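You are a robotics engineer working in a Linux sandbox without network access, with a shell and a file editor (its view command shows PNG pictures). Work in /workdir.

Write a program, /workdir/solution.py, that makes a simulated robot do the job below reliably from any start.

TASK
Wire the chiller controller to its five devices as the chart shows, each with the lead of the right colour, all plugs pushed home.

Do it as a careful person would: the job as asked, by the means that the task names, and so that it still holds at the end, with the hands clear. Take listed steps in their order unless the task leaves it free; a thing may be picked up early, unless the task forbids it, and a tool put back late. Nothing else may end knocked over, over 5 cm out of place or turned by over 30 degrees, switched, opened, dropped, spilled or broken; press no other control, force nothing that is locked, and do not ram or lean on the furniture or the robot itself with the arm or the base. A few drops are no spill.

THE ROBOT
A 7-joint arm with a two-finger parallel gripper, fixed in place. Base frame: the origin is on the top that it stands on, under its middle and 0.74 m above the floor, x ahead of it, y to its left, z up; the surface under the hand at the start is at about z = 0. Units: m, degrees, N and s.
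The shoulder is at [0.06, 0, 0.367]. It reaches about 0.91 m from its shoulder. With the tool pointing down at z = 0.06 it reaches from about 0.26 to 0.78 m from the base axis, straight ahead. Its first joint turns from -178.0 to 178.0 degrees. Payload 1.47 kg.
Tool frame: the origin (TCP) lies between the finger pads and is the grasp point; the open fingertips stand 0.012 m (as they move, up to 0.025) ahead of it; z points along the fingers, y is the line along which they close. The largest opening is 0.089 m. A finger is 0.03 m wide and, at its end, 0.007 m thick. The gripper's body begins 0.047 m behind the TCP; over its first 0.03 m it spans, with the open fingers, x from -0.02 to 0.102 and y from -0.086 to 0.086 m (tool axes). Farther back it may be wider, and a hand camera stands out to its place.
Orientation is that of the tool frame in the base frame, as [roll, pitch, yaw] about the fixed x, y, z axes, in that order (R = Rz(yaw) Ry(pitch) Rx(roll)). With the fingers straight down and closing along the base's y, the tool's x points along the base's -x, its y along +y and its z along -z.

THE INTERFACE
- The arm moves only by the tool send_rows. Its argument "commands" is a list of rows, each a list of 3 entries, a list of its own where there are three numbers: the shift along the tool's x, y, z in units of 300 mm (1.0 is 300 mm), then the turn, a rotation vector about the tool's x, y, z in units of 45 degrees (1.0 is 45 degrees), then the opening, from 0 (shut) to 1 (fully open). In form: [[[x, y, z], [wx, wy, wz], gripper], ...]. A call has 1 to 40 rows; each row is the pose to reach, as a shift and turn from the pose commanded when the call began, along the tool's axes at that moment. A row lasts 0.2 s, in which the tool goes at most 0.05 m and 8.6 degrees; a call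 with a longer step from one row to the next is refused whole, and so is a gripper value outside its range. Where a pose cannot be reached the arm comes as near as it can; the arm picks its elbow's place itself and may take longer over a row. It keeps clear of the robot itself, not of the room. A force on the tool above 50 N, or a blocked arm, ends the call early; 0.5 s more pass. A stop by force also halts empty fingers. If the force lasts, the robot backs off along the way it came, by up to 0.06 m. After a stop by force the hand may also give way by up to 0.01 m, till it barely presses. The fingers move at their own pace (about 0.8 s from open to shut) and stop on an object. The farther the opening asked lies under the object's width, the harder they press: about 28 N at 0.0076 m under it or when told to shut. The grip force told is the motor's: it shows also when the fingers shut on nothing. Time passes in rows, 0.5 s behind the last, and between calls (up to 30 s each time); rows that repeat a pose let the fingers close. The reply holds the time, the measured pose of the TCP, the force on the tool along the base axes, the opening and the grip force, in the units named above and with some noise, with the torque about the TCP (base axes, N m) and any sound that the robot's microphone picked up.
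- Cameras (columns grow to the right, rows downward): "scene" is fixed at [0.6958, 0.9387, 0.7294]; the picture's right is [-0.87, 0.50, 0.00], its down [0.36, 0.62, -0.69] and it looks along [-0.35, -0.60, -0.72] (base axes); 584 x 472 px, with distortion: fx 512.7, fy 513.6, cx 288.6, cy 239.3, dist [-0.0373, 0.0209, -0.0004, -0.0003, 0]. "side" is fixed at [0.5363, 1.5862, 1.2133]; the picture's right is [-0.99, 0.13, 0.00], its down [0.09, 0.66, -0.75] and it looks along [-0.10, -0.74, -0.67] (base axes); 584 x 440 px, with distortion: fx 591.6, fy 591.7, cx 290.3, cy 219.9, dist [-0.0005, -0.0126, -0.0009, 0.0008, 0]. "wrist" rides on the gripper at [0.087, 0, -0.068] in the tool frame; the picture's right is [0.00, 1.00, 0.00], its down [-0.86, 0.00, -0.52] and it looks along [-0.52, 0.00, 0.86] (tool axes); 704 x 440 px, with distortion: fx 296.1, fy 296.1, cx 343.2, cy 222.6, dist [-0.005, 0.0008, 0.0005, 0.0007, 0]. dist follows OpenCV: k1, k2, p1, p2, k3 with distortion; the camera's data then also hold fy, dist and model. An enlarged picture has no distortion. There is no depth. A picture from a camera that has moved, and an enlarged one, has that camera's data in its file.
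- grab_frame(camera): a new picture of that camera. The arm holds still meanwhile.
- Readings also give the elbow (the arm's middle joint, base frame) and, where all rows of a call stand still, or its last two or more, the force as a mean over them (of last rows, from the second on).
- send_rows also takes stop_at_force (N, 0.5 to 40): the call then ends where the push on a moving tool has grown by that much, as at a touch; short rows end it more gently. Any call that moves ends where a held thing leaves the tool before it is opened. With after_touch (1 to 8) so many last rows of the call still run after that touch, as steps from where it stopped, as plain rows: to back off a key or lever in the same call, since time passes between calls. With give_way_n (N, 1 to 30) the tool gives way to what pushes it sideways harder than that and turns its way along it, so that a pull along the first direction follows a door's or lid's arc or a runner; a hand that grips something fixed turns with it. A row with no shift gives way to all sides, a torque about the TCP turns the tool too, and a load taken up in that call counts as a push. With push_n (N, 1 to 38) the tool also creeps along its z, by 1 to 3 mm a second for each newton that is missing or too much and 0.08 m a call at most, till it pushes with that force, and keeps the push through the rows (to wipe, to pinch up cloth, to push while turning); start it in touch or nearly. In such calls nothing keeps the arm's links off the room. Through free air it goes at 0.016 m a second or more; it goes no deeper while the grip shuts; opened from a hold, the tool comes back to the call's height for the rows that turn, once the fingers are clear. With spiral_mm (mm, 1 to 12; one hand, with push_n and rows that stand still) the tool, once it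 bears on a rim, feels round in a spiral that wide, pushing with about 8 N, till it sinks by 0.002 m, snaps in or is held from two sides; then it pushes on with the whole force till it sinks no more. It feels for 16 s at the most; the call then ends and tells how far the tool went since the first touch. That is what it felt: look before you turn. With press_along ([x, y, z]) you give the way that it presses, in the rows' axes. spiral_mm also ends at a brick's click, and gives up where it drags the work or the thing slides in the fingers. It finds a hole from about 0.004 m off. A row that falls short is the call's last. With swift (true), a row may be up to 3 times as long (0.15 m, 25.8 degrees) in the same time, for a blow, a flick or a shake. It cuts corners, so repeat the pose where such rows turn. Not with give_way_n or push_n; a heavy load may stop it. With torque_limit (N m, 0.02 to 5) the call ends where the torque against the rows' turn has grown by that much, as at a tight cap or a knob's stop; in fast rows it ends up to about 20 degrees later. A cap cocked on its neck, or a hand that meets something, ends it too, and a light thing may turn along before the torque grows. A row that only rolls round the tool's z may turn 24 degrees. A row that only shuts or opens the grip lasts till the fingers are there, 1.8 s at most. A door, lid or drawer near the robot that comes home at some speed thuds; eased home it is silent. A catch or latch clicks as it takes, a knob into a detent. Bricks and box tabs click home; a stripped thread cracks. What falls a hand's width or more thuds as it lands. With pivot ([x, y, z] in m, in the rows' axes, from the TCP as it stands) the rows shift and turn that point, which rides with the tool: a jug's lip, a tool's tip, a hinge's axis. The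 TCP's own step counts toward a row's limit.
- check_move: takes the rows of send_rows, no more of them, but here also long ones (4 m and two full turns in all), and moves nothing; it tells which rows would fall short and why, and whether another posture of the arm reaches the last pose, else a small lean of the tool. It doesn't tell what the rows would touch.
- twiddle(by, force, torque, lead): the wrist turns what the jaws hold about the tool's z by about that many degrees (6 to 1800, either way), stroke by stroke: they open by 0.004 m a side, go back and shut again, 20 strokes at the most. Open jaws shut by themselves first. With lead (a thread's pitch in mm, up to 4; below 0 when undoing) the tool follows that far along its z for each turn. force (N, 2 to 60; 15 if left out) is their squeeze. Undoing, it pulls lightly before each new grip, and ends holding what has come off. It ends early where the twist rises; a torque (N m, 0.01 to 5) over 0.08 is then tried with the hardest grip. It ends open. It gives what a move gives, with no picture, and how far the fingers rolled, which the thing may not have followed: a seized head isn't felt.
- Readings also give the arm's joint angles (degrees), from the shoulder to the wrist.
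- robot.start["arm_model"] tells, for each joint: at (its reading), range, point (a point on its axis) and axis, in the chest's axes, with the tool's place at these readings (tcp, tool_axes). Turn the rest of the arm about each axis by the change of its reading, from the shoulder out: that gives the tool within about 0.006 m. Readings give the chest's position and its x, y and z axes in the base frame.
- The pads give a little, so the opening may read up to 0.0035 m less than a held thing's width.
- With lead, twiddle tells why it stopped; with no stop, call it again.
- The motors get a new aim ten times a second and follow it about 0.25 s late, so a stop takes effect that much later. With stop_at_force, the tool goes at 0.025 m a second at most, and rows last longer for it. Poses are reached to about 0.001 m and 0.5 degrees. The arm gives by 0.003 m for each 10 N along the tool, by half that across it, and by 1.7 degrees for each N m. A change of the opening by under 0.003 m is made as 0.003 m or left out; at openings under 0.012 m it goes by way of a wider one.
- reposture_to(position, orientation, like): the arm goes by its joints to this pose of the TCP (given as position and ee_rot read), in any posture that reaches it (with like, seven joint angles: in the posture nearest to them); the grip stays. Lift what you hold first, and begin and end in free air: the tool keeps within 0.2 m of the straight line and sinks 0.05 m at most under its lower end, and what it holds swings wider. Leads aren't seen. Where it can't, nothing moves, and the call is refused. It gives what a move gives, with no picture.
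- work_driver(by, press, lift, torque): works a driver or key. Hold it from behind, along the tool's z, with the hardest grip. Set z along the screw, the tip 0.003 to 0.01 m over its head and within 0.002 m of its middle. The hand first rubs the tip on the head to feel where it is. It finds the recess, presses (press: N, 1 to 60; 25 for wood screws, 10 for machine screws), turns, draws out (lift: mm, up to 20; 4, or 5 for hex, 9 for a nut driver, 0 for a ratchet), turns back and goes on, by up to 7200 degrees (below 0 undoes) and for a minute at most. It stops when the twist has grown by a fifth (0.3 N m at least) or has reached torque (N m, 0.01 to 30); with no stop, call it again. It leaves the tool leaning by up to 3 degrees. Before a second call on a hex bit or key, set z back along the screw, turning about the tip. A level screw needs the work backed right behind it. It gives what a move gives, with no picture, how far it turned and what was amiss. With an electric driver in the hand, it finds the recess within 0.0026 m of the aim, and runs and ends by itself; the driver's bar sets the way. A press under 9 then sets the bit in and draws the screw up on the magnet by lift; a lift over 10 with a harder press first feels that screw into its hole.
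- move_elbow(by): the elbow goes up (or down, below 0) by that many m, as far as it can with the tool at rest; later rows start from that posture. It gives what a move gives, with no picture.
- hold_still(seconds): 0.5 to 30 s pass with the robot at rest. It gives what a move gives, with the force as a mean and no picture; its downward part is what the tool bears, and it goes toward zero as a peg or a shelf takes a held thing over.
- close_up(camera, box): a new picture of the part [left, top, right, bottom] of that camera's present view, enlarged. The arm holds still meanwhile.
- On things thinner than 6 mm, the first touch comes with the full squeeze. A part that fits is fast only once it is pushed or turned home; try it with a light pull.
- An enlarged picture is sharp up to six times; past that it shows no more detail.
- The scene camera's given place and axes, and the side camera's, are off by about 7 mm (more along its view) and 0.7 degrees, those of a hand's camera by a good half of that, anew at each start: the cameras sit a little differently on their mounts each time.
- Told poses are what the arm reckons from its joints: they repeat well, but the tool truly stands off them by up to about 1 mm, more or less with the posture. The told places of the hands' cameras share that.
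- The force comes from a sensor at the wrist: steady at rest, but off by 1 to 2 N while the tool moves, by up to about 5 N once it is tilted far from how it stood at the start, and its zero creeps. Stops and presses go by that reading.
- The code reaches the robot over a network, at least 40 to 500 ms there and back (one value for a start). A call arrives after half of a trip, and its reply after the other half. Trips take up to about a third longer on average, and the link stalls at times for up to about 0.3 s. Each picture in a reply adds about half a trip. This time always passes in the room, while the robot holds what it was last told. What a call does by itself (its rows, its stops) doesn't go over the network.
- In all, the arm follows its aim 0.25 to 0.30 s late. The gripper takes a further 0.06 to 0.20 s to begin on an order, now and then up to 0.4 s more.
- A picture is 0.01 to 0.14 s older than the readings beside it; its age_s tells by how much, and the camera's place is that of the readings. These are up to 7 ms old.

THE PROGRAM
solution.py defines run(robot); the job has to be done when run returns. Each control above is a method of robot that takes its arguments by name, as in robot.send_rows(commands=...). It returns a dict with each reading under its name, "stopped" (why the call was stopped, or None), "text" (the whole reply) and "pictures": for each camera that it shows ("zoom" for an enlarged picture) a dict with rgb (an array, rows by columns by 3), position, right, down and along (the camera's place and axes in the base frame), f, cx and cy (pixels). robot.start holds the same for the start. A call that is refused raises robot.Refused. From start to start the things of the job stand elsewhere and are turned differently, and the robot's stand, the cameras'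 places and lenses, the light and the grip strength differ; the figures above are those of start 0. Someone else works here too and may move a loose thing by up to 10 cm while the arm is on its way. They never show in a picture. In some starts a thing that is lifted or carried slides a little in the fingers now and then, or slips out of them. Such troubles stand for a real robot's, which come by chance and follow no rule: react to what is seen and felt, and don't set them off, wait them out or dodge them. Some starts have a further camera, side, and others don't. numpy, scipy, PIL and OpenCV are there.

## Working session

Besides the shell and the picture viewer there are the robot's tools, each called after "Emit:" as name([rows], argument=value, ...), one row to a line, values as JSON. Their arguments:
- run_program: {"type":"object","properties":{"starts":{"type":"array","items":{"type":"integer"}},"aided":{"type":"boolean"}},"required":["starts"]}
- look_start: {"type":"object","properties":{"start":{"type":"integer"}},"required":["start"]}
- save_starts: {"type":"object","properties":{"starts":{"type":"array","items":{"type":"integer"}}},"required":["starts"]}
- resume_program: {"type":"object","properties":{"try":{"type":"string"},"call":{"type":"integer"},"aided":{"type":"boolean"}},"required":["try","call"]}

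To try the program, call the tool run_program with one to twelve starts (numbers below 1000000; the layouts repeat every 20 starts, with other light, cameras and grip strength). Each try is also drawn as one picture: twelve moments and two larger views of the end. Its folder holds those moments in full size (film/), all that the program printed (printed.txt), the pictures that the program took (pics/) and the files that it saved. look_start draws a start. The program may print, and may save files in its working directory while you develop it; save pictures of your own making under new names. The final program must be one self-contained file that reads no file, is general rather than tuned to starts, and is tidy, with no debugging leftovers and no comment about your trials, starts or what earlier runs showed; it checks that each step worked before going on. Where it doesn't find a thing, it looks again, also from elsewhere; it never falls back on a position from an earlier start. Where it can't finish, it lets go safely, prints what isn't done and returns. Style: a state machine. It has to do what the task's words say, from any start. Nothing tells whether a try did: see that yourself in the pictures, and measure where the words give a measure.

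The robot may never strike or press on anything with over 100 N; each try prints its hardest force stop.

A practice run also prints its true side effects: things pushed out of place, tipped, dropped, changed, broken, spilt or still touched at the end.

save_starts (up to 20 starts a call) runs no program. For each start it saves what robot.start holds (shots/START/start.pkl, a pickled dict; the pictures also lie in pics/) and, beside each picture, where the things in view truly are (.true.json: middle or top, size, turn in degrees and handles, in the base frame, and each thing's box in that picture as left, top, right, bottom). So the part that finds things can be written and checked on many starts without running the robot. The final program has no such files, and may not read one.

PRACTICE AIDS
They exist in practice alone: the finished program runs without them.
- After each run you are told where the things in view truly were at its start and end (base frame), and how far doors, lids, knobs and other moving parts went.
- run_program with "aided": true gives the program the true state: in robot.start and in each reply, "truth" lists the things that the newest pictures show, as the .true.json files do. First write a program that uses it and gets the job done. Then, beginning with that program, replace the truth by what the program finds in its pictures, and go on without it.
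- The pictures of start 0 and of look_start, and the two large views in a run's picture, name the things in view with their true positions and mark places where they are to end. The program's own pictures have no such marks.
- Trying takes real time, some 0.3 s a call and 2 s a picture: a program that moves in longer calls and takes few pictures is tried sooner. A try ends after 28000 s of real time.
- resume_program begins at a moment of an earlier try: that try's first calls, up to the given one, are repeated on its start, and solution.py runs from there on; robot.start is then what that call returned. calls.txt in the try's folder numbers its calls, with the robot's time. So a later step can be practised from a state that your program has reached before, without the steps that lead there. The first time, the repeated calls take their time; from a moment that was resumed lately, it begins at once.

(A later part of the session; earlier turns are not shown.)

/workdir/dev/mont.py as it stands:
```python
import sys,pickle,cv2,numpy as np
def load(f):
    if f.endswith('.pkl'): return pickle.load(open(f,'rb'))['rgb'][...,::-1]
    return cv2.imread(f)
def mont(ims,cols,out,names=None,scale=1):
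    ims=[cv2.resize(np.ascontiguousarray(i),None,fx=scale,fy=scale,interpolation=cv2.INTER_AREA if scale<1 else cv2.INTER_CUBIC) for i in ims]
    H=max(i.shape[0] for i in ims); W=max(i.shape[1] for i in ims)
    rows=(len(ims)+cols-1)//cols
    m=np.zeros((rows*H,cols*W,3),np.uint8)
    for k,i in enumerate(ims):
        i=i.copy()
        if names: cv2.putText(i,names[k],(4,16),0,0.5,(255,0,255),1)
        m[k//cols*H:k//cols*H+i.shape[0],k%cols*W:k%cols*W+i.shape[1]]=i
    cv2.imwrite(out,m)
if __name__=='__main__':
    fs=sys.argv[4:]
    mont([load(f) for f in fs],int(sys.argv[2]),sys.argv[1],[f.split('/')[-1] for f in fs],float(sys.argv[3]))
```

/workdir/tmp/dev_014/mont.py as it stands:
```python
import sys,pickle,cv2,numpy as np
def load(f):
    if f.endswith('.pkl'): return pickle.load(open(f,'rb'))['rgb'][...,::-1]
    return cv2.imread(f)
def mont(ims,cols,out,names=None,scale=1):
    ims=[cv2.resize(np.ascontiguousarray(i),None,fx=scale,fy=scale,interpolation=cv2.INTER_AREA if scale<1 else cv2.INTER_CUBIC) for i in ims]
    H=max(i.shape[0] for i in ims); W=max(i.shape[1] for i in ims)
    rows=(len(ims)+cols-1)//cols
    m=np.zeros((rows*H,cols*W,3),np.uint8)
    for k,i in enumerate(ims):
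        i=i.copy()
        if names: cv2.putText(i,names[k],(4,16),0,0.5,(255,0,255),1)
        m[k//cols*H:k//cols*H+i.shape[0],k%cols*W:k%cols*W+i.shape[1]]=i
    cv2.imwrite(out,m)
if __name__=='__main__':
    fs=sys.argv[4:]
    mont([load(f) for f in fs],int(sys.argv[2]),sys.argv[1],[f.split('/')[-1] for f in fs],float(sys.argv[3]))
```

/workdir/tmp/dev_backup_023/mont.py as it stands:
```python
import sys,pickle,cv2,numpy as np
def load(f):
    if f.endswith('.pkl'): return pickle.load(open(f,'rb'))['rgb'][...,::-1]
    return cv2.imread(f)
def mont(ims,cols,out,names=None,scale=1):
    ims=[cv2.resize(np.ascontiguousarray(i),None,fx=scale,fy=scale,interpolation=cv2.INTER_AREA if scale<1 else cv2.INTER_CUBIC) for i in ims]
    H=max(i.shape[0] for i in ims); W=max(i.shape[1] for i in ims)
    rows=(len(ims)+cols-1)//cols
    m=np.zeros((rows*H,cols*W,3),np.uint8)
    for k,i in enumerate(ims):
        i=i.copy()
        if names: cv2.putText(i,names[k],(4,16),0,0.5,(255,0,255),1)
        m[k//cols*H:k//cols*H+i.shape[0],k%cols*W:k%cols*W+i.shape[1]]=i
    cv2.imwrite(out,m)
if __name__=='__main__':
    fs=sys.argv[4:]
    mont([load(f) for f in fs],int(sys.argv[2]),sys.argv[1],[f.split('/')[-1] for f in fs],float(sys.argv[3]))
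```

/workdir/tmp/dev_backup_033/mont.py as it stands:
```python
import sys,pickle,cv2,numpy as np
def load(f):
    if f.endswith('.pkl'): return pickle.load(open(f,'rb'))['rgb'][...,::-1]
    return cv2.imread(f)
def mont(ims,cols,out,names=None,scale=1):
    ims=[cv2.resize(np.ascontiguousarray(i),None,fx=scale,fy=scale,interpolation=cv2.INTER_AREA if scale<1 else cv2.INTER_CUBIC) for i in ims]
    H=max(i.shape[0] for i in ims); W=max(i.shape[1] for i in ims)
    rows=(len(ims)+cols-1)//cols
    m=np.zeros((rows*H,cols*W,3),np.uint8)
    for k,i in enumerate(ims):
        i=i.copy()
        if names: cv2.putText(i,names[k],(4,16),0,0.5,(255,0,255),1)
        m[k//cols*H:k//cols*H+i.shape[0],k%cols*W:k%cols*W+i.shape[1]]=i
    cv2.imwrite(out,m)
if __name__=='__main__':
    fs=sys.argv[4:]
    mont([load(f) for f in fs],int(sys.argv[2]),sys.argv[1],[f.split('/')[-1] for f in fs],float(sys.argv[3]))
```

Emit:
run_program(starts=[120,121,122,123,124,125,126,127,128,129], aided=false)

```text
start 120: the program ran to its end; ended at 730 s after 385 calls; force stops 0; side effects: none; picture: runs/036_start120/film.png
truly, at the start (base frame, m): red lead middle [0.359, 0.308, 0.003]; red plug middle [0.502, 0.475, 0.007], turned -40.0 degrees; red plug middle [0.216, 0.141, 0.007], turned -40.0 degrees; blue lead middle [0.307, 0.444, 0.003]; blue plug middle [0.473, 0.588, 0.007], turned 130.0 degrees; blue plug middle [0.141, 0.3, 0.007], turned -49.0 degrees; black lead middle [0.46, 0.384, 0.003]; black plug middle [0.617, 0.538, 0.007], turned -46.0 degrees; black plug middle [0.302, 0.232, 0.007], turned 133.0 degrees; green lead middle [0.327, 0.409, 0.003]; green plug middle [0.492, 0.554, 0.007], turned -49.0 degrees; green plug middle [0.161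, 0.265, 0.007], turned 131.0 degrees; yellow lead middle [0.426, 0.446, 0.003]; yellow plug middle [0.581, 0.601, 0.007], turned 135.0 degrees; yellow plug middle [0.271, 0.29, 0.007], turned -45.0 degrees
truly, at the end (base frame, m): red lead middle [0.538, 0.517, 0.021]; red plug middle [0.526, 0.365, 0.04], turned 55.0 degrees; red plug middle [0.678, 0.517, 0.04], turned 45.0 degrees; blue lead middle [0.455, 0.448, 0.02]; blue plug middle [0.47, 0.308, 0.04], turned 45.0 degrees; blue plug middle [0.591, 0.43, 0.04], turned -163.0 degrees; black lead middle [0.351, 0.337, 0.017]; black plug middle [0.358, 0.196, 0.039], turned -121.0 degrees; black plug middle [0.498, 0.336, 0.04], turned -137.0 degrees; green lead middle [0.282, 0.278, 0.02]; green plug middle [0.305, 0.143, 0.04], turned 48.0 degrees; green plug middle [0.413, 0.252, 0.04], turned 46.0 degrees; yellow lead middle [0.278, 0.245, 0.022]; yellow plug middle [0.441, 0.28, 0.04], turned 45.0 degrees; yellow plug middle [0.245, 0.083, 0.04], turned 43.0 degrees
All five leads are wired and pushed home.

start 121: the program ran to its end; ended at 707 s after 356 calls; force stops 0; side effects: none; picture: runs/036_start121/film.png
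truly, at the start (base frame, m): red lead middle [0.344, 0.204, 0.005]; red plug middle [0.53, 0.319, 0.007], turned -59.0 degrees; red plug middle [0.17, 0.071, 0.007], turned 133.0 degrees; blue lead middle [0.319, 0.21, 0.007]; blue plug middle [0.435, 0.398, 0.007], turned -32.0 degrees; blue plug middle [0.212, 0.019, 0.007], turned 155.0 degrees; black lead middle [0.498, 0.271, 0.003]; black plug middle [0.659, 0.421, 0.007], turned -48.0 degrees; black plug middle [0.334, 0.124, 0.007], turned 132.0 degrees; green lead middle [0.406, 0.337, 0.003]; green plug middle [0.553, 0.501, 0.007], turned -42.0 degrees; green plug middle [0.259, 0.174, 0.007], turned 138.0 degrees; yellow lead middle [0.439, 0.285, 0.005]; yellow plug middle [0.604, 0.424, 0.007], turned 139.0 degrees; yellow plug middle [0.239, 0.219, 0.008], turned -100.0 degrees; wiring chart middle [0.675, -0.019, 0.133], turned -138.0 degrees
truly, at the end (base frame, m): red lead middle [0.564, 0.409, 0.019]; red plug middle [0.714, 0.411, 0.04], turned -70.0 degrees; red plug middle [0.562, 0.259, 0.04], turned -137.0 degrees; blue lead middle [0.483, 0.336, 0.022]; blue plug middle [0.627, 0.324, 0.04], turned -135.0 degrees; blue plug middle [0.504, 0.203, 0.04], turned -133.0 degrees; black lead middle [0.389, 0.235, 0.018]; black plug middle [0.393, 0.09, 0.04], turned -131.0 degrees; black plug middle [0.533, 0.23, 0.04], turned -136.0 degrees; green lead middle [0.318, 0.172, 0.021]; green plug middle [0.34, 0.037, 0.04], turned -146.0 degrees; green plug middle [0.449, 0.145, 0.04], turned -137.0 degrees; yellow lead middle [0.314, 0.142, 0.025]; yellow plug middle [0.28, -0.022, 0.04], turned 60.0 degrees; yellow plug middle [0.477, 0.174, 0.04], turned 24.0 degrees
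All five leads are wired and pushed home.

start 122: the program ran to its end; ended at 779 s after 382 calls; force stops 0; side effects: none; picture: runs/036_start122/film.png
truly, at the start (base frame, m): red lead middle [0.423, 0.47, 0.003]; red plug middle [0.578, 0.626, 0.007], turned -44.0 degrees; red plug middle [0.269, 0.313, 0.007], turned -44.0 degrees; blue lead middle [0.248, 0.409, 0.005]; blue plug middle [0.356, 0.593, 0.007], turned 175.0 degrees; blue plug middle [0.097, 0.251, 0.007], turned -48.0 degrees; black lead middle [0.469, 0.44, 0.003]; black plug middle [0.614, 0.605, 0.007], turned -42.0 degrees; black plug middle [0.322, 0.277, 0.007], turned 138.0 degrees; green lead middle [0.314, 0.475, 0.004]; green plug middle [0.459, 0.64, 0.007], turned -43.0 degrees; green plug middle [0.179, 0.303, 0.007], turned 155.0 degrees; yellow lead middle [0.357, 0.301, 0.003]; yellow plug middle [0.512, 0.457, 0.007], turned 135.0 degrees; yellow plug middle [0.203, 0.145, 0.007], turned -45.0 degrees; wiring chart middle [0.58, 0.078, 0.133], turned -132.0 degrees
truly, at the end (base frame, m): red lead middle [0.501, 0.555, 0.02]; red plug middle [0.643, 0.552, 0.04], turned 42.0 degrees; red plug middle [0.491, 0.4, 0.04], turned -136.0 degrees; blue lead middle [0.421, 0.485, 0.023]; blue plug middle [0.435, 0.343, 0.04], turned -135.0 degrees; blue plug middle [0.556, 0.465, 0.04], turned -134.0 degrees; black lead middle [0.319, 0.377, 0.016]; black plug middle [0.323, 0.232, 0.04], turned 34.0 degrees; black plug middle [0.463, 0.372, 0.04], turned -148.0 degrees; green lead middle [0.241, 0.307, 0.02]; green plug middle [0.378, 0.287, 0.04], turned -141.0 degrees; green plug middle [0.27, 0.178, 0.04], turned -135.0 degrees; yellow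 lead middle [0.243, 0.28, 0.022]; yellow plug middle [0.406, 0.315, 0.04], turned 45.0 degrees; yellow plug middle [0.21, 0.118, 0.04], turned 45.0 degrees
All five leads are wired and pushed home.

start 123: the program ran to its end; ended at 727 s after 363 calls; force stops 0; side effects: none; picture: runs/036_start123/film.png
truly, at the start (base frame, m): red lead middle [0.441, 0.322, 0.003]; red plug middle [0.596, 0.477, 0.007], turned -45.0 degrees; red plug middle [0.285, 0.166, 0.007], turned -44.0 degrees; blue lead middle [0.339, 0.29, 0.003]; blue plug middle [0.444, 0.483, 0.007], turned -33.0 degrees; blue plug middle [0.226, 0.102, 0.007], turned 149.0 degrees; black lead middle [0.515, 0.329, 0.003]; black plug middle [0.662, 0.493, 0.007], turned -42.0 degrees; black plug middle [0.367, 0.166, 0.007], turned 138.0 degrees; green lead middle [0.446, 0.461, 0.005]; green plug middle [0.612, 0.604, 0.007], turned -45.0 degrees; green plug middle [0.271, 0.329, 0.007], turned 127.0 degrees; yellow lead middle [0.366, 0.328, 0.006]; yellow plug middle [0.535, 0.468, 0.007], turned 140.0 degrees; yellow plug middle [0.187, 0.201, 0.007], turned -54.0 degrees; wiring chart middle [0.725, 0.09, 0.133], turned -139.0 degrees
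truly, at the end (base frame, m): red lead middle [0.564, 0.478, 0.018]; red plug middle [0.714, 0.481, 0.04], turned 45.0 degrees; red plug middle [0.562, 0.329, 0.04], turned 46.0 degrees; blue lead middle [0.486, 0.409, 0.02]; blue plug middle [0.627, 0.395, 0.04], turned 47.0 degrees; blue plug middle [0.505, 0.273, 0.04], turned -124.0 degrees; black lead middle [0.391, 0.308, 0.017]; black plug middle [0.393, 0.161, 0.04], turned 26.0 degrees; black plug middle [0.533, 0.301, 0.04], turned -148.0 degrees; green lead middle [0.317, 0.241, 0.022]; green plug middle [0.34, 0.108, 0.041], turned -136.0 degrees; green plug middle [0.449, 0.216, 0.04], turned -135.0 degrees; yellow lead middle [0.313, 0.211, 0.023]; yellow plug middle [0.281, 0.048, 0.04], turned -133.0 degrees; yellow plug middle [0.477, 0.244, 0.04], turned 58.0 degrees
All five leads are wired and pushed home.

start 124: the program ran to its end; ended at 716 s after 359 calls; force stops 0; side effects: none; picture: runs/036_start124/film.png
truly, at the start (base frame, m): red lead middle [0.398, 0.281, 0.003]; red plug middle [0.553, 0.436, 0.007], turned -45.0 degrees; red plug middle [0.243, 0.125, 0.007], turned -45.0 degrees; blue lead middle [0.269, 0.278, 0.003]; blue plug middle [0.387, 0.464, 0.007], turned 147.0 degrees; blue plug middle [0.152, 0.093, 0.007], turned -32.0 degrees; black lead middle [0.47, 0.301, 0.003]; black plug middle [0.633, 0.448, 0.007], turned -48.0 degrees; black plug middle [0.306, 0.155, 0.007], turned 132.0 degrees; green lead middle [0.448, 0.41, 0.003]; green plug middle [0.609, 0.56, 0.007], turned -49.0 degrees; green plug middle [0.286, 0.262, 0.007], turned 133.0 degrees; yellow lead middle [0.391, 0.334, 0.003]; yellow plug middle [0.56, 0.474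, 0.007], turned 123.0 degrees; yellow plug middle [0.233, 0.182, 0.007], turned -46.0 degrees; wiring chart middle [0.601, -0.016, 0.133], turned -136.0 degrees
truly, at the end (base frame, m): red lead middle [0.529, 0.444, 0.019]; red plug middle [0.678, 0.446, 0.04], turned 44.0 degrees; red plug middle [0.526, 0.294, 0.04], turned 103.0 degrees; blue lead middle [0.453, 0.377, 0.02]; blue plug middle [0.591, 0.359, 0.04], turned 30.0 degrees; blue plug middle [0.47, 0.237, 0.04], turned -136.0 degrees; black lead middle [0.354, 0.271, 0.017]; black plug middle [0.358, 0.126, 0.04], turned -129.0 degrees; black plug middle [0.498, 0.266, 0.04], turned -138.0 degrees; green lead middle [0.281, 0.206, 0.02]; green plug middle [0.413, 0.181, 0.04], turned 50.0 degrees; green plug middle [0.305, 0.072, 0.04], turned 43.0 degrees; yellow lead middle [0.278, 0.175, 0.022]; yellow plug middle [0.245, 0.013, 0.04], turned -136.0 degrees; yellow plug middle [0.441, 0.209, 0.04], turned -141.0 degrees
All five leads are wired and pushed home.

start 125: the program ran to its end; ended at 728 s after 359 calls; force stops 0; side effects: none; picture: runs/036_start125/film.png
truly, at the start (base frame, m): red lead middle [0.42, 0.278, 0.003]; red plug middle [0.561, 0.447, 0.007], turned -40.0 degrees; red plug middle [0.278, 0.11, 0.007], turned -39.0 degrees; blue lead middle [0.339, 0.314, 0.003]; blue plug middle [0.475, 0.486, 0.007], turned -40.0 degrees; blue plug middle [0.199, 0.145, 0.007], turned -41.0 degrees; black lead middle [0.53, 0.35, 0.003]; black plug middle [0.678, 0.512, 0.007], turned -43.0 degrees; black plug middle [0.38, 0.189, 0.007], turned 137.0 degrees; green lead middle [0.467, 0.432, 0.003]; green plug middle [0.625, 0.584, 0.007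], turned -46.0 degrees; green plug middle [0.297, 0.293, 0.007], turned 126.0 degrees; yellow lead middle [0.392, 0.3, 0.003]; yellow plug middle [0.534, 0.468, 0.007], turned 139.0 degrees; yellow plug middle [0.249, 0.133, 0.007], turned -40.0 degrees; wiring chart middle [0.665, 0.021, 0.133], turned -135.0 degrees
truly, at the end (base frame, m): red lead middle [0.564, 0.479, 0.018]; red plug middle [0.714, 0.481, 0.04], turned 44.0 degrees; red plug middle [0.562, 0.329, 0.04], turned 47.0 degrees; blue lead middle [0.486, 0.409, 0.02]; blue plug middle [0.627, 0.394, 0.04], turned -105.0 degrees; blue plug middle [0.505, 0.273, 0.04], turned -136.0 degrees; black lead middle [0.39, 0.307, 0.017]; black plug middle [0.394, 0.161, 0.04], turned 29.0 degrees; black plug middle [0.533, 0.301, 0.04], turned -141.0 degrees; green lead middle [0.32, 0.243, 0.02]; green plug middle [0.341, 0.108, 0.04], turned -135.0 degrees; green plug middle [0.449, 0.216, 0.04], turned -135.0 degrees; yellow lead middle [0.313, 0.211, 0.022]; yellow plug middle [0.281, 0.048, 0.04], turned -135.0 degrees; yellow plug middle [0.477, 0.244, 0.04], turned -138.0 degrees
All five leads are wired and pushed home.

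start 126: the program ran to its end; ended at 938 s after 424 calls; force stops 0; side effects: none; picture: runs/036_start126/film.png
truly, at the start (base frame, m): red lead middle [0.356, -0.517, 0.003]; red plug middle [0.201, -0.361, 0.007], turned 45.0 degrees; red plug middle [0.511, -0.673, 0.007], turned 45.0 degrees; blue lead middle [0.26, -0.598, 0.003]; blue plug middle [0.085, -0.465, 0.007], turned -128.0 degrees; blue plug middle [0.435, -0.731, 0.007], turned 53.0 degrees; black lead middle [0.287, -0.379, 0.003]; black plug middle [0.125, -0.23, 0.007], turned 47.0 degrees; black plug middle [0.447, -0.53, 0.007], turned -133.0 degrees; green lead middle [0.168, -0.434, 0.004]; green plug middle [0.024, -0.269, 0.007], turned 41.0 degrees; green plug middle [0.314, -0.598, 0.007], turned -129.0 degrees; yellow lead middle [0.223, -0.486, 0.003]; yellow plug middle [0.09, -0.311, 0.007], turned -139.0 degrees; yellow plug middle [0.36, -0.657, 0.007], turned 46.0 degrees; wiring chart middle [0.528, -0.167, 0.133], turned -47.0 degrees
truly, at the end (base frame, m): red lead middle [0.158, -0.356, 0.018]; red plug middle [0.307, -0.358, 0.04], turned -43.0 degrees; red plug middle [0.155, -0.206, 0.04], turned -49.0 degrees; blue lead middle [0.228, -0.433, 0.019]; blue plug middle [0.364, -0.414, 0.04], turned 125.0 degrees; blue plug middle [0.242, -0.292, 0.04], turned 138.0 degrees; black lead middle [0.327, -0.53, 0.018]; black plug middle [0.335, -0.386, 0.04], turned -39.0 degrees; black plug middle [0.475, -0.526, 0.04], turned -58.0 degrees; green lead middle [0.396, -0.605, 0.02]; green plug middle [0.528, -0.579, 0.04], turned 133.0 degrees; green plug middle [0.42, -0.471, 0.04], turned 135.0 degrees; yellow lead middle [0.421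, -0.604, 0.025]; yellow plug middle [0.392, -0.442, 0.04], turned -46.0 degrees; yellow plug middle [0.589, -0.639, 0.04], turned -45.0 degrees
tug: the cord is not between the fingers
put_back: the yellow lead is caught
pick: the fingers came down on something
All five leads are wired and pushed home.

start 127: the program ran to its end; ended at 680 s after 357 calls; force stops 0; side effects: none; picture: runs/036_start127/film.png
truly, at the start (base frame, m): red lead middle [0.318, 0.279, 0.003]; red plug middle [0.466, 0.441, 0.007], turned 124.0 degrees; red plug middle [0.172, 0.114, 0.007], turned 136.0 degrees; blue lead middle [0.274, 0.451, 0.003]; blue plug middle [0.445, 0.588, 0.007], turned 128.0 degrees; blue plug middle [0.102, 0.314, 0.007], turned -51.0 degrees; black lead middle [0.481, 0.353, 0.003]; black plug middle [0.637, 0.508, 0.007], turned -45.0 degrees; black plug middle [0.323, 0.2, 0.007], turned 135.0 degrees; green lead middle [0.412, 0.419, 0.003]; green plug middle [0.582, 0.559, 0.007], turned -51.0 degrees; green plug middle [0.241, 0.282, 0.007], turned 129.0 degrees; yellow lead middle [0.386, 0.324, 0.003]; yellow plug middle [0.536, 0.485, 0.007], turned 137.0 degrees; yellow plug middle [0.235, 0.165, 0.007], turned -45.0 degrees; wiring chart middle [0.68, 0.101, 0.133], turned -134.0 degrees
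truly, at the end (base frame, m): red lead middle [0.494, 0.479, 0.019]; red plug middle [0.643, 0.481, 0.04], turned 42.0 degrees; red plug middle [0.491, 0.329, 0.04], turned 41.0 degrees; blue lead middle [0.418, 0.412, 0.021]; blue plug middle [0.556, 0.394, 0.04], turned -134.0 degrees; blue plug middle [0.435, 0.273, 0.04], turned -130.0 degrees; black lead middle [0.32, 0.308, 0.017]; black plug middle [0.323, 0.161, 0.04], turned 22.0 degrees; black plug middle [0.463, 0.301, 0.04], turned -132.0 degrees; green lead middle [0.243, 0.24, 0.021]; green plug middle [0.378, 0.216, 0.04], turned -136.0 degrees; green plug middle [0.27, 0.108, 0.04], turned -126.0 degrees; yellow lead middle [0.241, 0.209, 0.022]; yellow plug middle [0.406, 0.244, 0.04], turned -34.0 degrees; yellow plug middle [0.21, 0.048, 0.04], turned 45.0 degrees
All five leads are wired and pushed home.

start 128: the program ran to its end; ended at 671 s after 374 calls; force stops 0; side effects: none; picture: runs/036_start128/film.png
truly, at the start (base frame, m): red lead middle [0.33, 0.212, 0.003]; red plug middle [0.49, 0.362, 0.007], turned -47.0 degrees; red plug middle [0.169, 0.061, 0.007], turned -46.0 degrees; blue lead middle [0.245, 0.386, 0.003]; blue plug middle [0.412, 0.529, 0.007], turned 130.0 degrees; blue plug middle [0.079, 0.243, 0.007], turned -49.0 degrees; black lead middle [0.421, 0.33, 0.003]; black plug middle [0.573, 0.489, 0.007], turned -44.0 degrees; black plug middle [0.267, 0.173, 0.007], turned 136.0 degrees; green lead middle [0.345, 0.44, 0.003]; green plug middle [0.513, 0.581, 0.007], turned -52.0 degrees; green plug middle [0.17, 0.309, 0.007], turned 120.0 degrees; yellow lead middle [0.373, 0.397, 0.003]; yellow plug middle [0.536, 0.545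, 0.007], turned 132.0 degrees; yellow plug middle [0.212, 0.248, 0.007], turned -47.0 degrees
truly, at the end (base frame, m): red lead middle [0.497, 0.48, 0.017]; red plug middle [0.643, 0.481, 0.04], turned 44.0 degrees; red plug middle [0.491, 0.329, 0.04], turned 47.0 degrees; blue lead middle [0.418, 0.412, 0.02]; blue plug middle [0.556, 0.395, 0.04], turned 35.0 degrees; blue plug middle [0.434, 0.273, 0.04], turned -132.0 degrees; black lead middle [0.316, 0.306, 0.019]; black plug middle [0.463, 0.301, 0.04], turned -133.0 degrees; black plug middle [0.323, 0.161, 0.04], turned -139.0 degrees; green lead middle [0.248, 0.243, 0.02]; green plug middle [0.27, 0.108, 0.04], turned 47.0 degrees; green plug middle [0.378, 0.216, 0.04], turned 44.0 degrees; yellow lead middle [0.248, 0.177, 0.024]; yellow plug middle [0.21, 0.048, 0.04], turned -136.0 degrees; yellow plug middle [0.406, 0.244, 0.04], turned 52.0 degrees
All five leads are wired and pushed home.

start 129: the program ran to its end; ended at 765 s after 407 calls; force stops 0; side effects: none; picture: runs/036_start129/film.png
truly, at the start (base frame, m): red lead middle [0.426, 0.224, 0.003]; red plug middle [0.581, 0.38, 0.007], turned -45.0 degrees; red plug middle [0.271, 0.069, 0.007], turned -44.0 degrees; blue lead middle [0.327, 0.273, 0.003]; blue plug middle [0.473, 0.438, 0.007], turned 138.0 degrees; blue plug middle [0.183, 0.107, 0.007], turned -41.0 degrees; black lead middle [0.523, 0.288, 0.003]; black plug middle [0.661, 0.459, 0.007], turned -39.0 degrees; black plug middle [0.383, 0.118, 0.007], turned 141.0 degrees; green lead middle [0.499, 0.395, 0.005]; green plug middle [0.664, 0.539, 0.007], turned -50.0 degrees; green plug middle [0.339, 0.244, 0.007], turned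 138.0 degrees; yellow lead middle [0.426, 0.314, 0.004]; yellow plug middle [0.56, 0.486, 0.007], turned -29.0 degrees; yellow plug middle [0.27, 0.16, 0.007], turned 134.0 degrees
truly, at the end (base frame, m): red lead middle [0.601, 0.444, 0.018]; red plug middle [0.749, 0.446, 0.04], turned 42.0 degrees; red plug middle [0.597, 0.294, 0.04], turned 47.0 degrees; blue lead middle [0.525, 0.377, 0.02]; blue plug middle [0.662, 0.359, 0.04], turned -12.0 degrees; blue plug middle [0.541, 0.237, 0.04], turned -137.0 degrees; black lead middle [0.423, 0.27, 0.017]; black plug middle [0.429, 0.126, 0.04], turned -24.0 degrees; black plug middle [0.569, 0.266, 0.04], turned -147.0 degrees; green lead middle [0.354, 0.209, 0.02]; green plug middle [0.484, 0.181, 0.04], turned 39.0 degrees; green plug middle [0.376, 0.073, 0.04], turned -132.0 degrees; yellow lead middle [0.348, 0.176, 0.022]; yellow plug middle [0.315, 0.014, 0.04], turned -134.0 degrees; yellow plug middle [0.512, 0.209, 0.04], turned 59.0 degrees
tug: the green cord is not within reach
All five leads are wired and pushed home.
```

```bash
cd /workdir; cmp solution.py tmp/sol_final_b.py && echo same; ls runs | tail -10; ls runs/036_start120 runs/036_start120/film
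cat > tmp/chk2.py <<'E'
import numpy as np
# order: red pump, red port, blue flow, blue port, black temp, black port, green valve, green port, yellow fan, yellow port
X=np.array([-.295,-.08,-.172,0,.158,-.04,.233,.08,.318,.04])
D={
120:[(.678,.517),(.526,.365),(.591,.43),(.47,.308),(.358,.196),(.498,.336),(.305,.143),(.413,.252),(.245,.083),(.441,.28)],
121:[(.714,.411),(.562,.259),(.627,.324),(.504,.203),(.393,.09),(.533,.23),(.34,.037),(.449,.145),(.28,-.022),(.477,.174)],
122:[(.643,.552),(.491,.4),(.556,.465),(.435,.343),(.323,.232),(.463,.372),(.27,.178),(.378,.287),(.21,.118),(.406,.315)],
123:[(.714,.481),(.562,.329),(.627,.395),(.505,.273),(.393,.161),(.533,.301),(.34,.108),(.449,.216),(.281,.048),(.477,.244)],
124:[(.678,.446),(.526,.294),(.591,.359),(.47,.237),(.358,.126),(.498,.266),(.305,.072),(.413,.181),(.245,.013),(.441,.209)],
125:[(.714,.481),(.562,.329),(.627,.394),(.505,.273),(.394,.161),(.533,.301),(.341,.108),(.449,.216),(.281,.048),(.477,.244)],
126:[(.155,-.206),(.307,-.358),(.242,-.292),(.364,-.414),(.475,-.526),(.335,-.386),(.528,-.579),(.42,-.471),(.589,-.639),(.392,-.442)],
127:[(.643,.481),(.491,.329),(.556,.394),(.435,.273),(.323,.161),(.463,.301),(.27,.108),(.378,.216),(.21,.048),(.406,.244)],
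128:[(.643,.481),(.491,.329),(.556,.395),(.434,.273),(.323,.161),(.463,.301),(.27,.108),(.378,.216),(.21,.048),(.406,.244)],
129:[(.749,.446),(.597,.294),(.662,.359),(.541,.237),(.429,.126),(.569,.266),(.376,.073),(.484,.181),(.315,.014),(.512,.209)]}
for s,P in D.items():
    P=np.array(P); A=np.c_[np.ones(10),X]; c=np.linalg.lstsq(A,P,rcond=None)[0]; u=c[1]/np.linalg.norm(c[1]); n=np.array([-u[1],u[0]])
    r=P-A@c
    print(s,'scale %.3f'%np.linalg.norm(c[1]),'along max %.1f mm'%(abs(r@u).max()*1e3),'depth max %.1f mm'%(abs(r@n).max()*1e3))
E
python tmp/chk2.py
```

```text
same
036_start120
036_start121
036_start122
036_start123
036_start124
036_start125
036_start126
036_start127
036_start128
036_start129
runs/036_start120:
calls.txt
film
film.png
pics
printed.txt
solution.py

runs/036_start120/film:
00_0s.png
01_23s.png
02_62s.png
03_93s.png
04_120s.png
05_167s.png
06_219s.png
07_315s.png
08_393s.png
09_489s.png
10_676s.png
11_730s.png
120 scale 1.000 along max 0.3 mm depth max 0.4 mm
121 scale 1.001 along max 0.6 mm depth max 1.3 mm
122 scale 1.000 along max 0.4 mm depth max 0.5 mm
123 scale 1.000 along max 0.6 mm depth max 0.4 mm
124 scale 0.999 along max 0.5 mm depth max 0.6 mm
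125 scale 0.999 along max 0.3 mm depth max 0.6 mm
126 scale 1.000 along max 0.4 mm depth max 0.5 mm
127 scale 0.999 along max 0.6 mm depth max 0.0 mm
128 scale 0.999 along max 0.5 mm depth max 0.6 mm
129 scale 0.999 along max 0.4 mm depth max 0.9 mm
```

View /workdir/runs/036_start126/film.png

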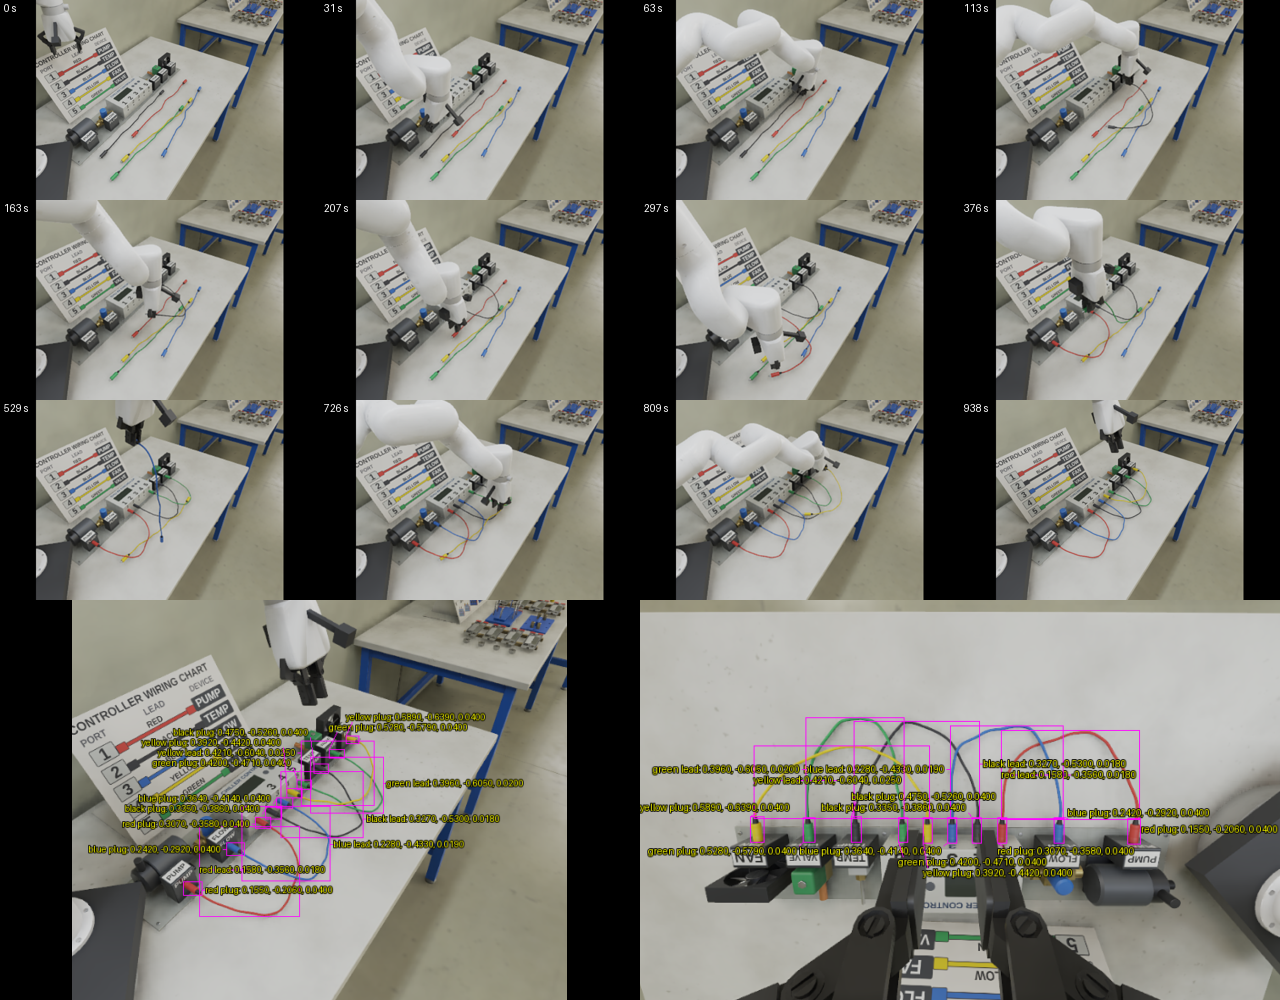

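```bash
cd /workdir; python - <<'E'
import numpy as np
X=np.array([-.295,-.08,-.172,0,.158,-.04,.233,.08,.318,.04])
P=np.array([(.714,.411),(.562,.259),(.627,.324),(.504,.203),(.393,.09),(.533,.23),(.34,.037),(.449,.145),(.28,-.022),(.477,.174)])
A=np.c_[np.ones(10),X]; c=np.linalg.lstsq(A,P,rcond=None)[0]; u=c[1]/np.linalg.norm(c[1]); n=np.array([-u[1],u[0]])
print(n, dict(zip('PUMP 1 FLOW 3 TEMP 2 VALVE 5 FAN 4'.split(),np.round((P-A@c)@n*1e3,1))))
E
tail -48 runs/036_start121/calls.txt | tr '\n' ';'; echo; ls runs/036_start121/pics/*.png | tail -14
```

```text
[ 0.70679834 -0.70741509] {'PUMP': np.float64(0.0), '1': np.float64(0.1), 'FLOW': np.float64(0.1), '3': np.float64(-1.3), 'TEMP': np.float64(0.2), '2': np.float64(0.1), 'VALVE': np.float64(0.2), '5': np.float64(0.9), 'FAN': np.float64(-0.4), '4': np.float64(0.1)}
309 649.6 s send_rows;310 652.4 s send_rows;311 654.4 s send_rows;312 655.7 s send_rows;313 657.3 s send_rows;314 657.6 s close_up;315 659.1 s send_rows;316 662.3 s reposture_to;317 663.6 s send_rows;318 663.9 s close_up;319 665.5 s send_rows;320 666.8 s reposture_to;321 668.1 s send_rows;322 668.4 s close_up;323 670.0 s send_rows;324 671.5 s reposture_to;325 672.7 s send_rows;326 673.0 s close_up;327 674.5 s send_rows;328 675.8 s reposture_to;329 677.0 s send_rows;330 677.2 s close_up;331 678.8 s send_rows;332 680.0 s reposture_to;333 681.2 s send_rows;334 681.5 s close_up;335 683.0 s send_rows;336 684.3 s reposture_to;337 685.5 s send_rows;338 685.7 s close_up;339 687.3 s send_rows;340 688.5 s reposture_to;341 689.7 s send_rows;342 689.9 s close_up;343 691.5 s send_rows;344 692.8 s reposture_to;345 694.0 s send_rows;346 694.2 s close_up;347 695.8 s send_rows;348 697.1 s reposture_to;349 698.3 s send_rows;350 698.6 s close_up;351 700.1 s send_rows;352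 701.5 s reposture_to;353 702.7 s send_rows;354 702.9 s close_up;355 704.5 s send_rows;356 706.8 s reposture_to;
runs/036_start121/pics/342_zoom.png
runs/036_start121/pics/351_zoom.png
runs/036_start121/pics/354_zoom.png
runs/036_start121/pics/361_zoom.png
runs/036_start121/pics/365_zoom.png
runs/036_start121/pics/369_zoom.png
runs/036_start121/pics/374_zoom.png
runs/036_start121/pics/378_zoom.png
runs/036_start121/pics/382_zoom.png
runs/036_start121/pics/386_zoom.png
runs/036_start121/pics/390_zoom.png
runs/036_start121/pics/394_zoom.png
runs/036_start121/pics/398_zoom.png
runs/036_start121/pics/402_zoom.png
```

```bash
cd /workdir; python dev/mont.py tmp/m.png 2 0.8 runs/036_start121/pics/{374,382,386,390}_zoom.png; cat runs/036_start121/pics/382_zoom.json | head -c 700; echo; grep -n "def fit_seated" -A26 solution.py
```

```text
{"position": [0.4405, 0.2651, 0.1849], "right": [0.7061, 0.7081, -0.0002], "down": [0.6066, -0.6046, 0.5163], "along": [0.3654, -0.3646, -0.8564], "f": 1209.0, "cx": 373.5, "cy": 288.8, "age_s": 0.034}
523:def fit_seated(view, colour, socket):
524-    """How far from the panel the middle of a plug in a socket is, and how well the picture shows one there."""
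525-    weights = {"sides": 0.25, "boot": 0.25, "rear": 0.3, "cord": 0.2}
526-    scores = Sight(view, colour).matcher(weights, 0.0007, socket)
527-    shifts = lattice(np.linspace(-0.002, 0.002, 9), np.arange(-0.029, -0.012, 0.0003), (0.0,))
528-    seen = scores(socket + shifts, np.tile(INWARD, (len(shifts), 1)))
529-    return shifts[seen.argmax(), 1], seen.max()
530-
531-
532-def fit_held(view, hand, colour, expected, trust=0.008):
533-    """The hold that a picture from the hand camera shows. `trust` weighs the expected depth and lean."""
534-    weights = {"front": 0.35, "boot": 0.25, "rear": 0.25, "cord": 0.15}
535-    sight, place, axes = Sight(view, colour), hand.place, hand.axes
536-
537-    def cost(q, scores):
538-        lean = np.radians(q[:, 3:])
539-        seen = scores(place + q[:, :3] @ axes.T, np.sin(lean) * axes[:, 2] - np.cos(lean) * axes[:, 0])
540-        doubt = ((q[:, 2] - expected.z) / 0.001) ** 2 + ((q[:, 3] - expected.lean) / 2.0) ** 2
541-        return trust * np.log1p(doubt) + 100 * np.maximum(q[:, 2] - 0.028, 0) - seen
542-
543-    trials = lattice(np.arange(-0.014, 0.008, 0.0007), (0.0,), np.arange(0.012, 0.029, 0.0015),
544-                     expected.lean + np.arange(-30, 31, 2.0))
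545-    coarse, fine = (sight.matcher(weights, band, place + axes @ expected.place) for band in (0.0009, 0.0005))
546-    fits = [refine(lambda q: cost(q[None], fine)[0], first, (0.0005, 0.0005, 0.001, 1.5), 0.05)
547-            for first in trials[np.argsort(cost(trials, coarse))[:4]]]
548-    (x, _, z, lean), least = min(fits, key=lambda fit: fit[1])
549-    return Hold(x, z, lean, -least)
```

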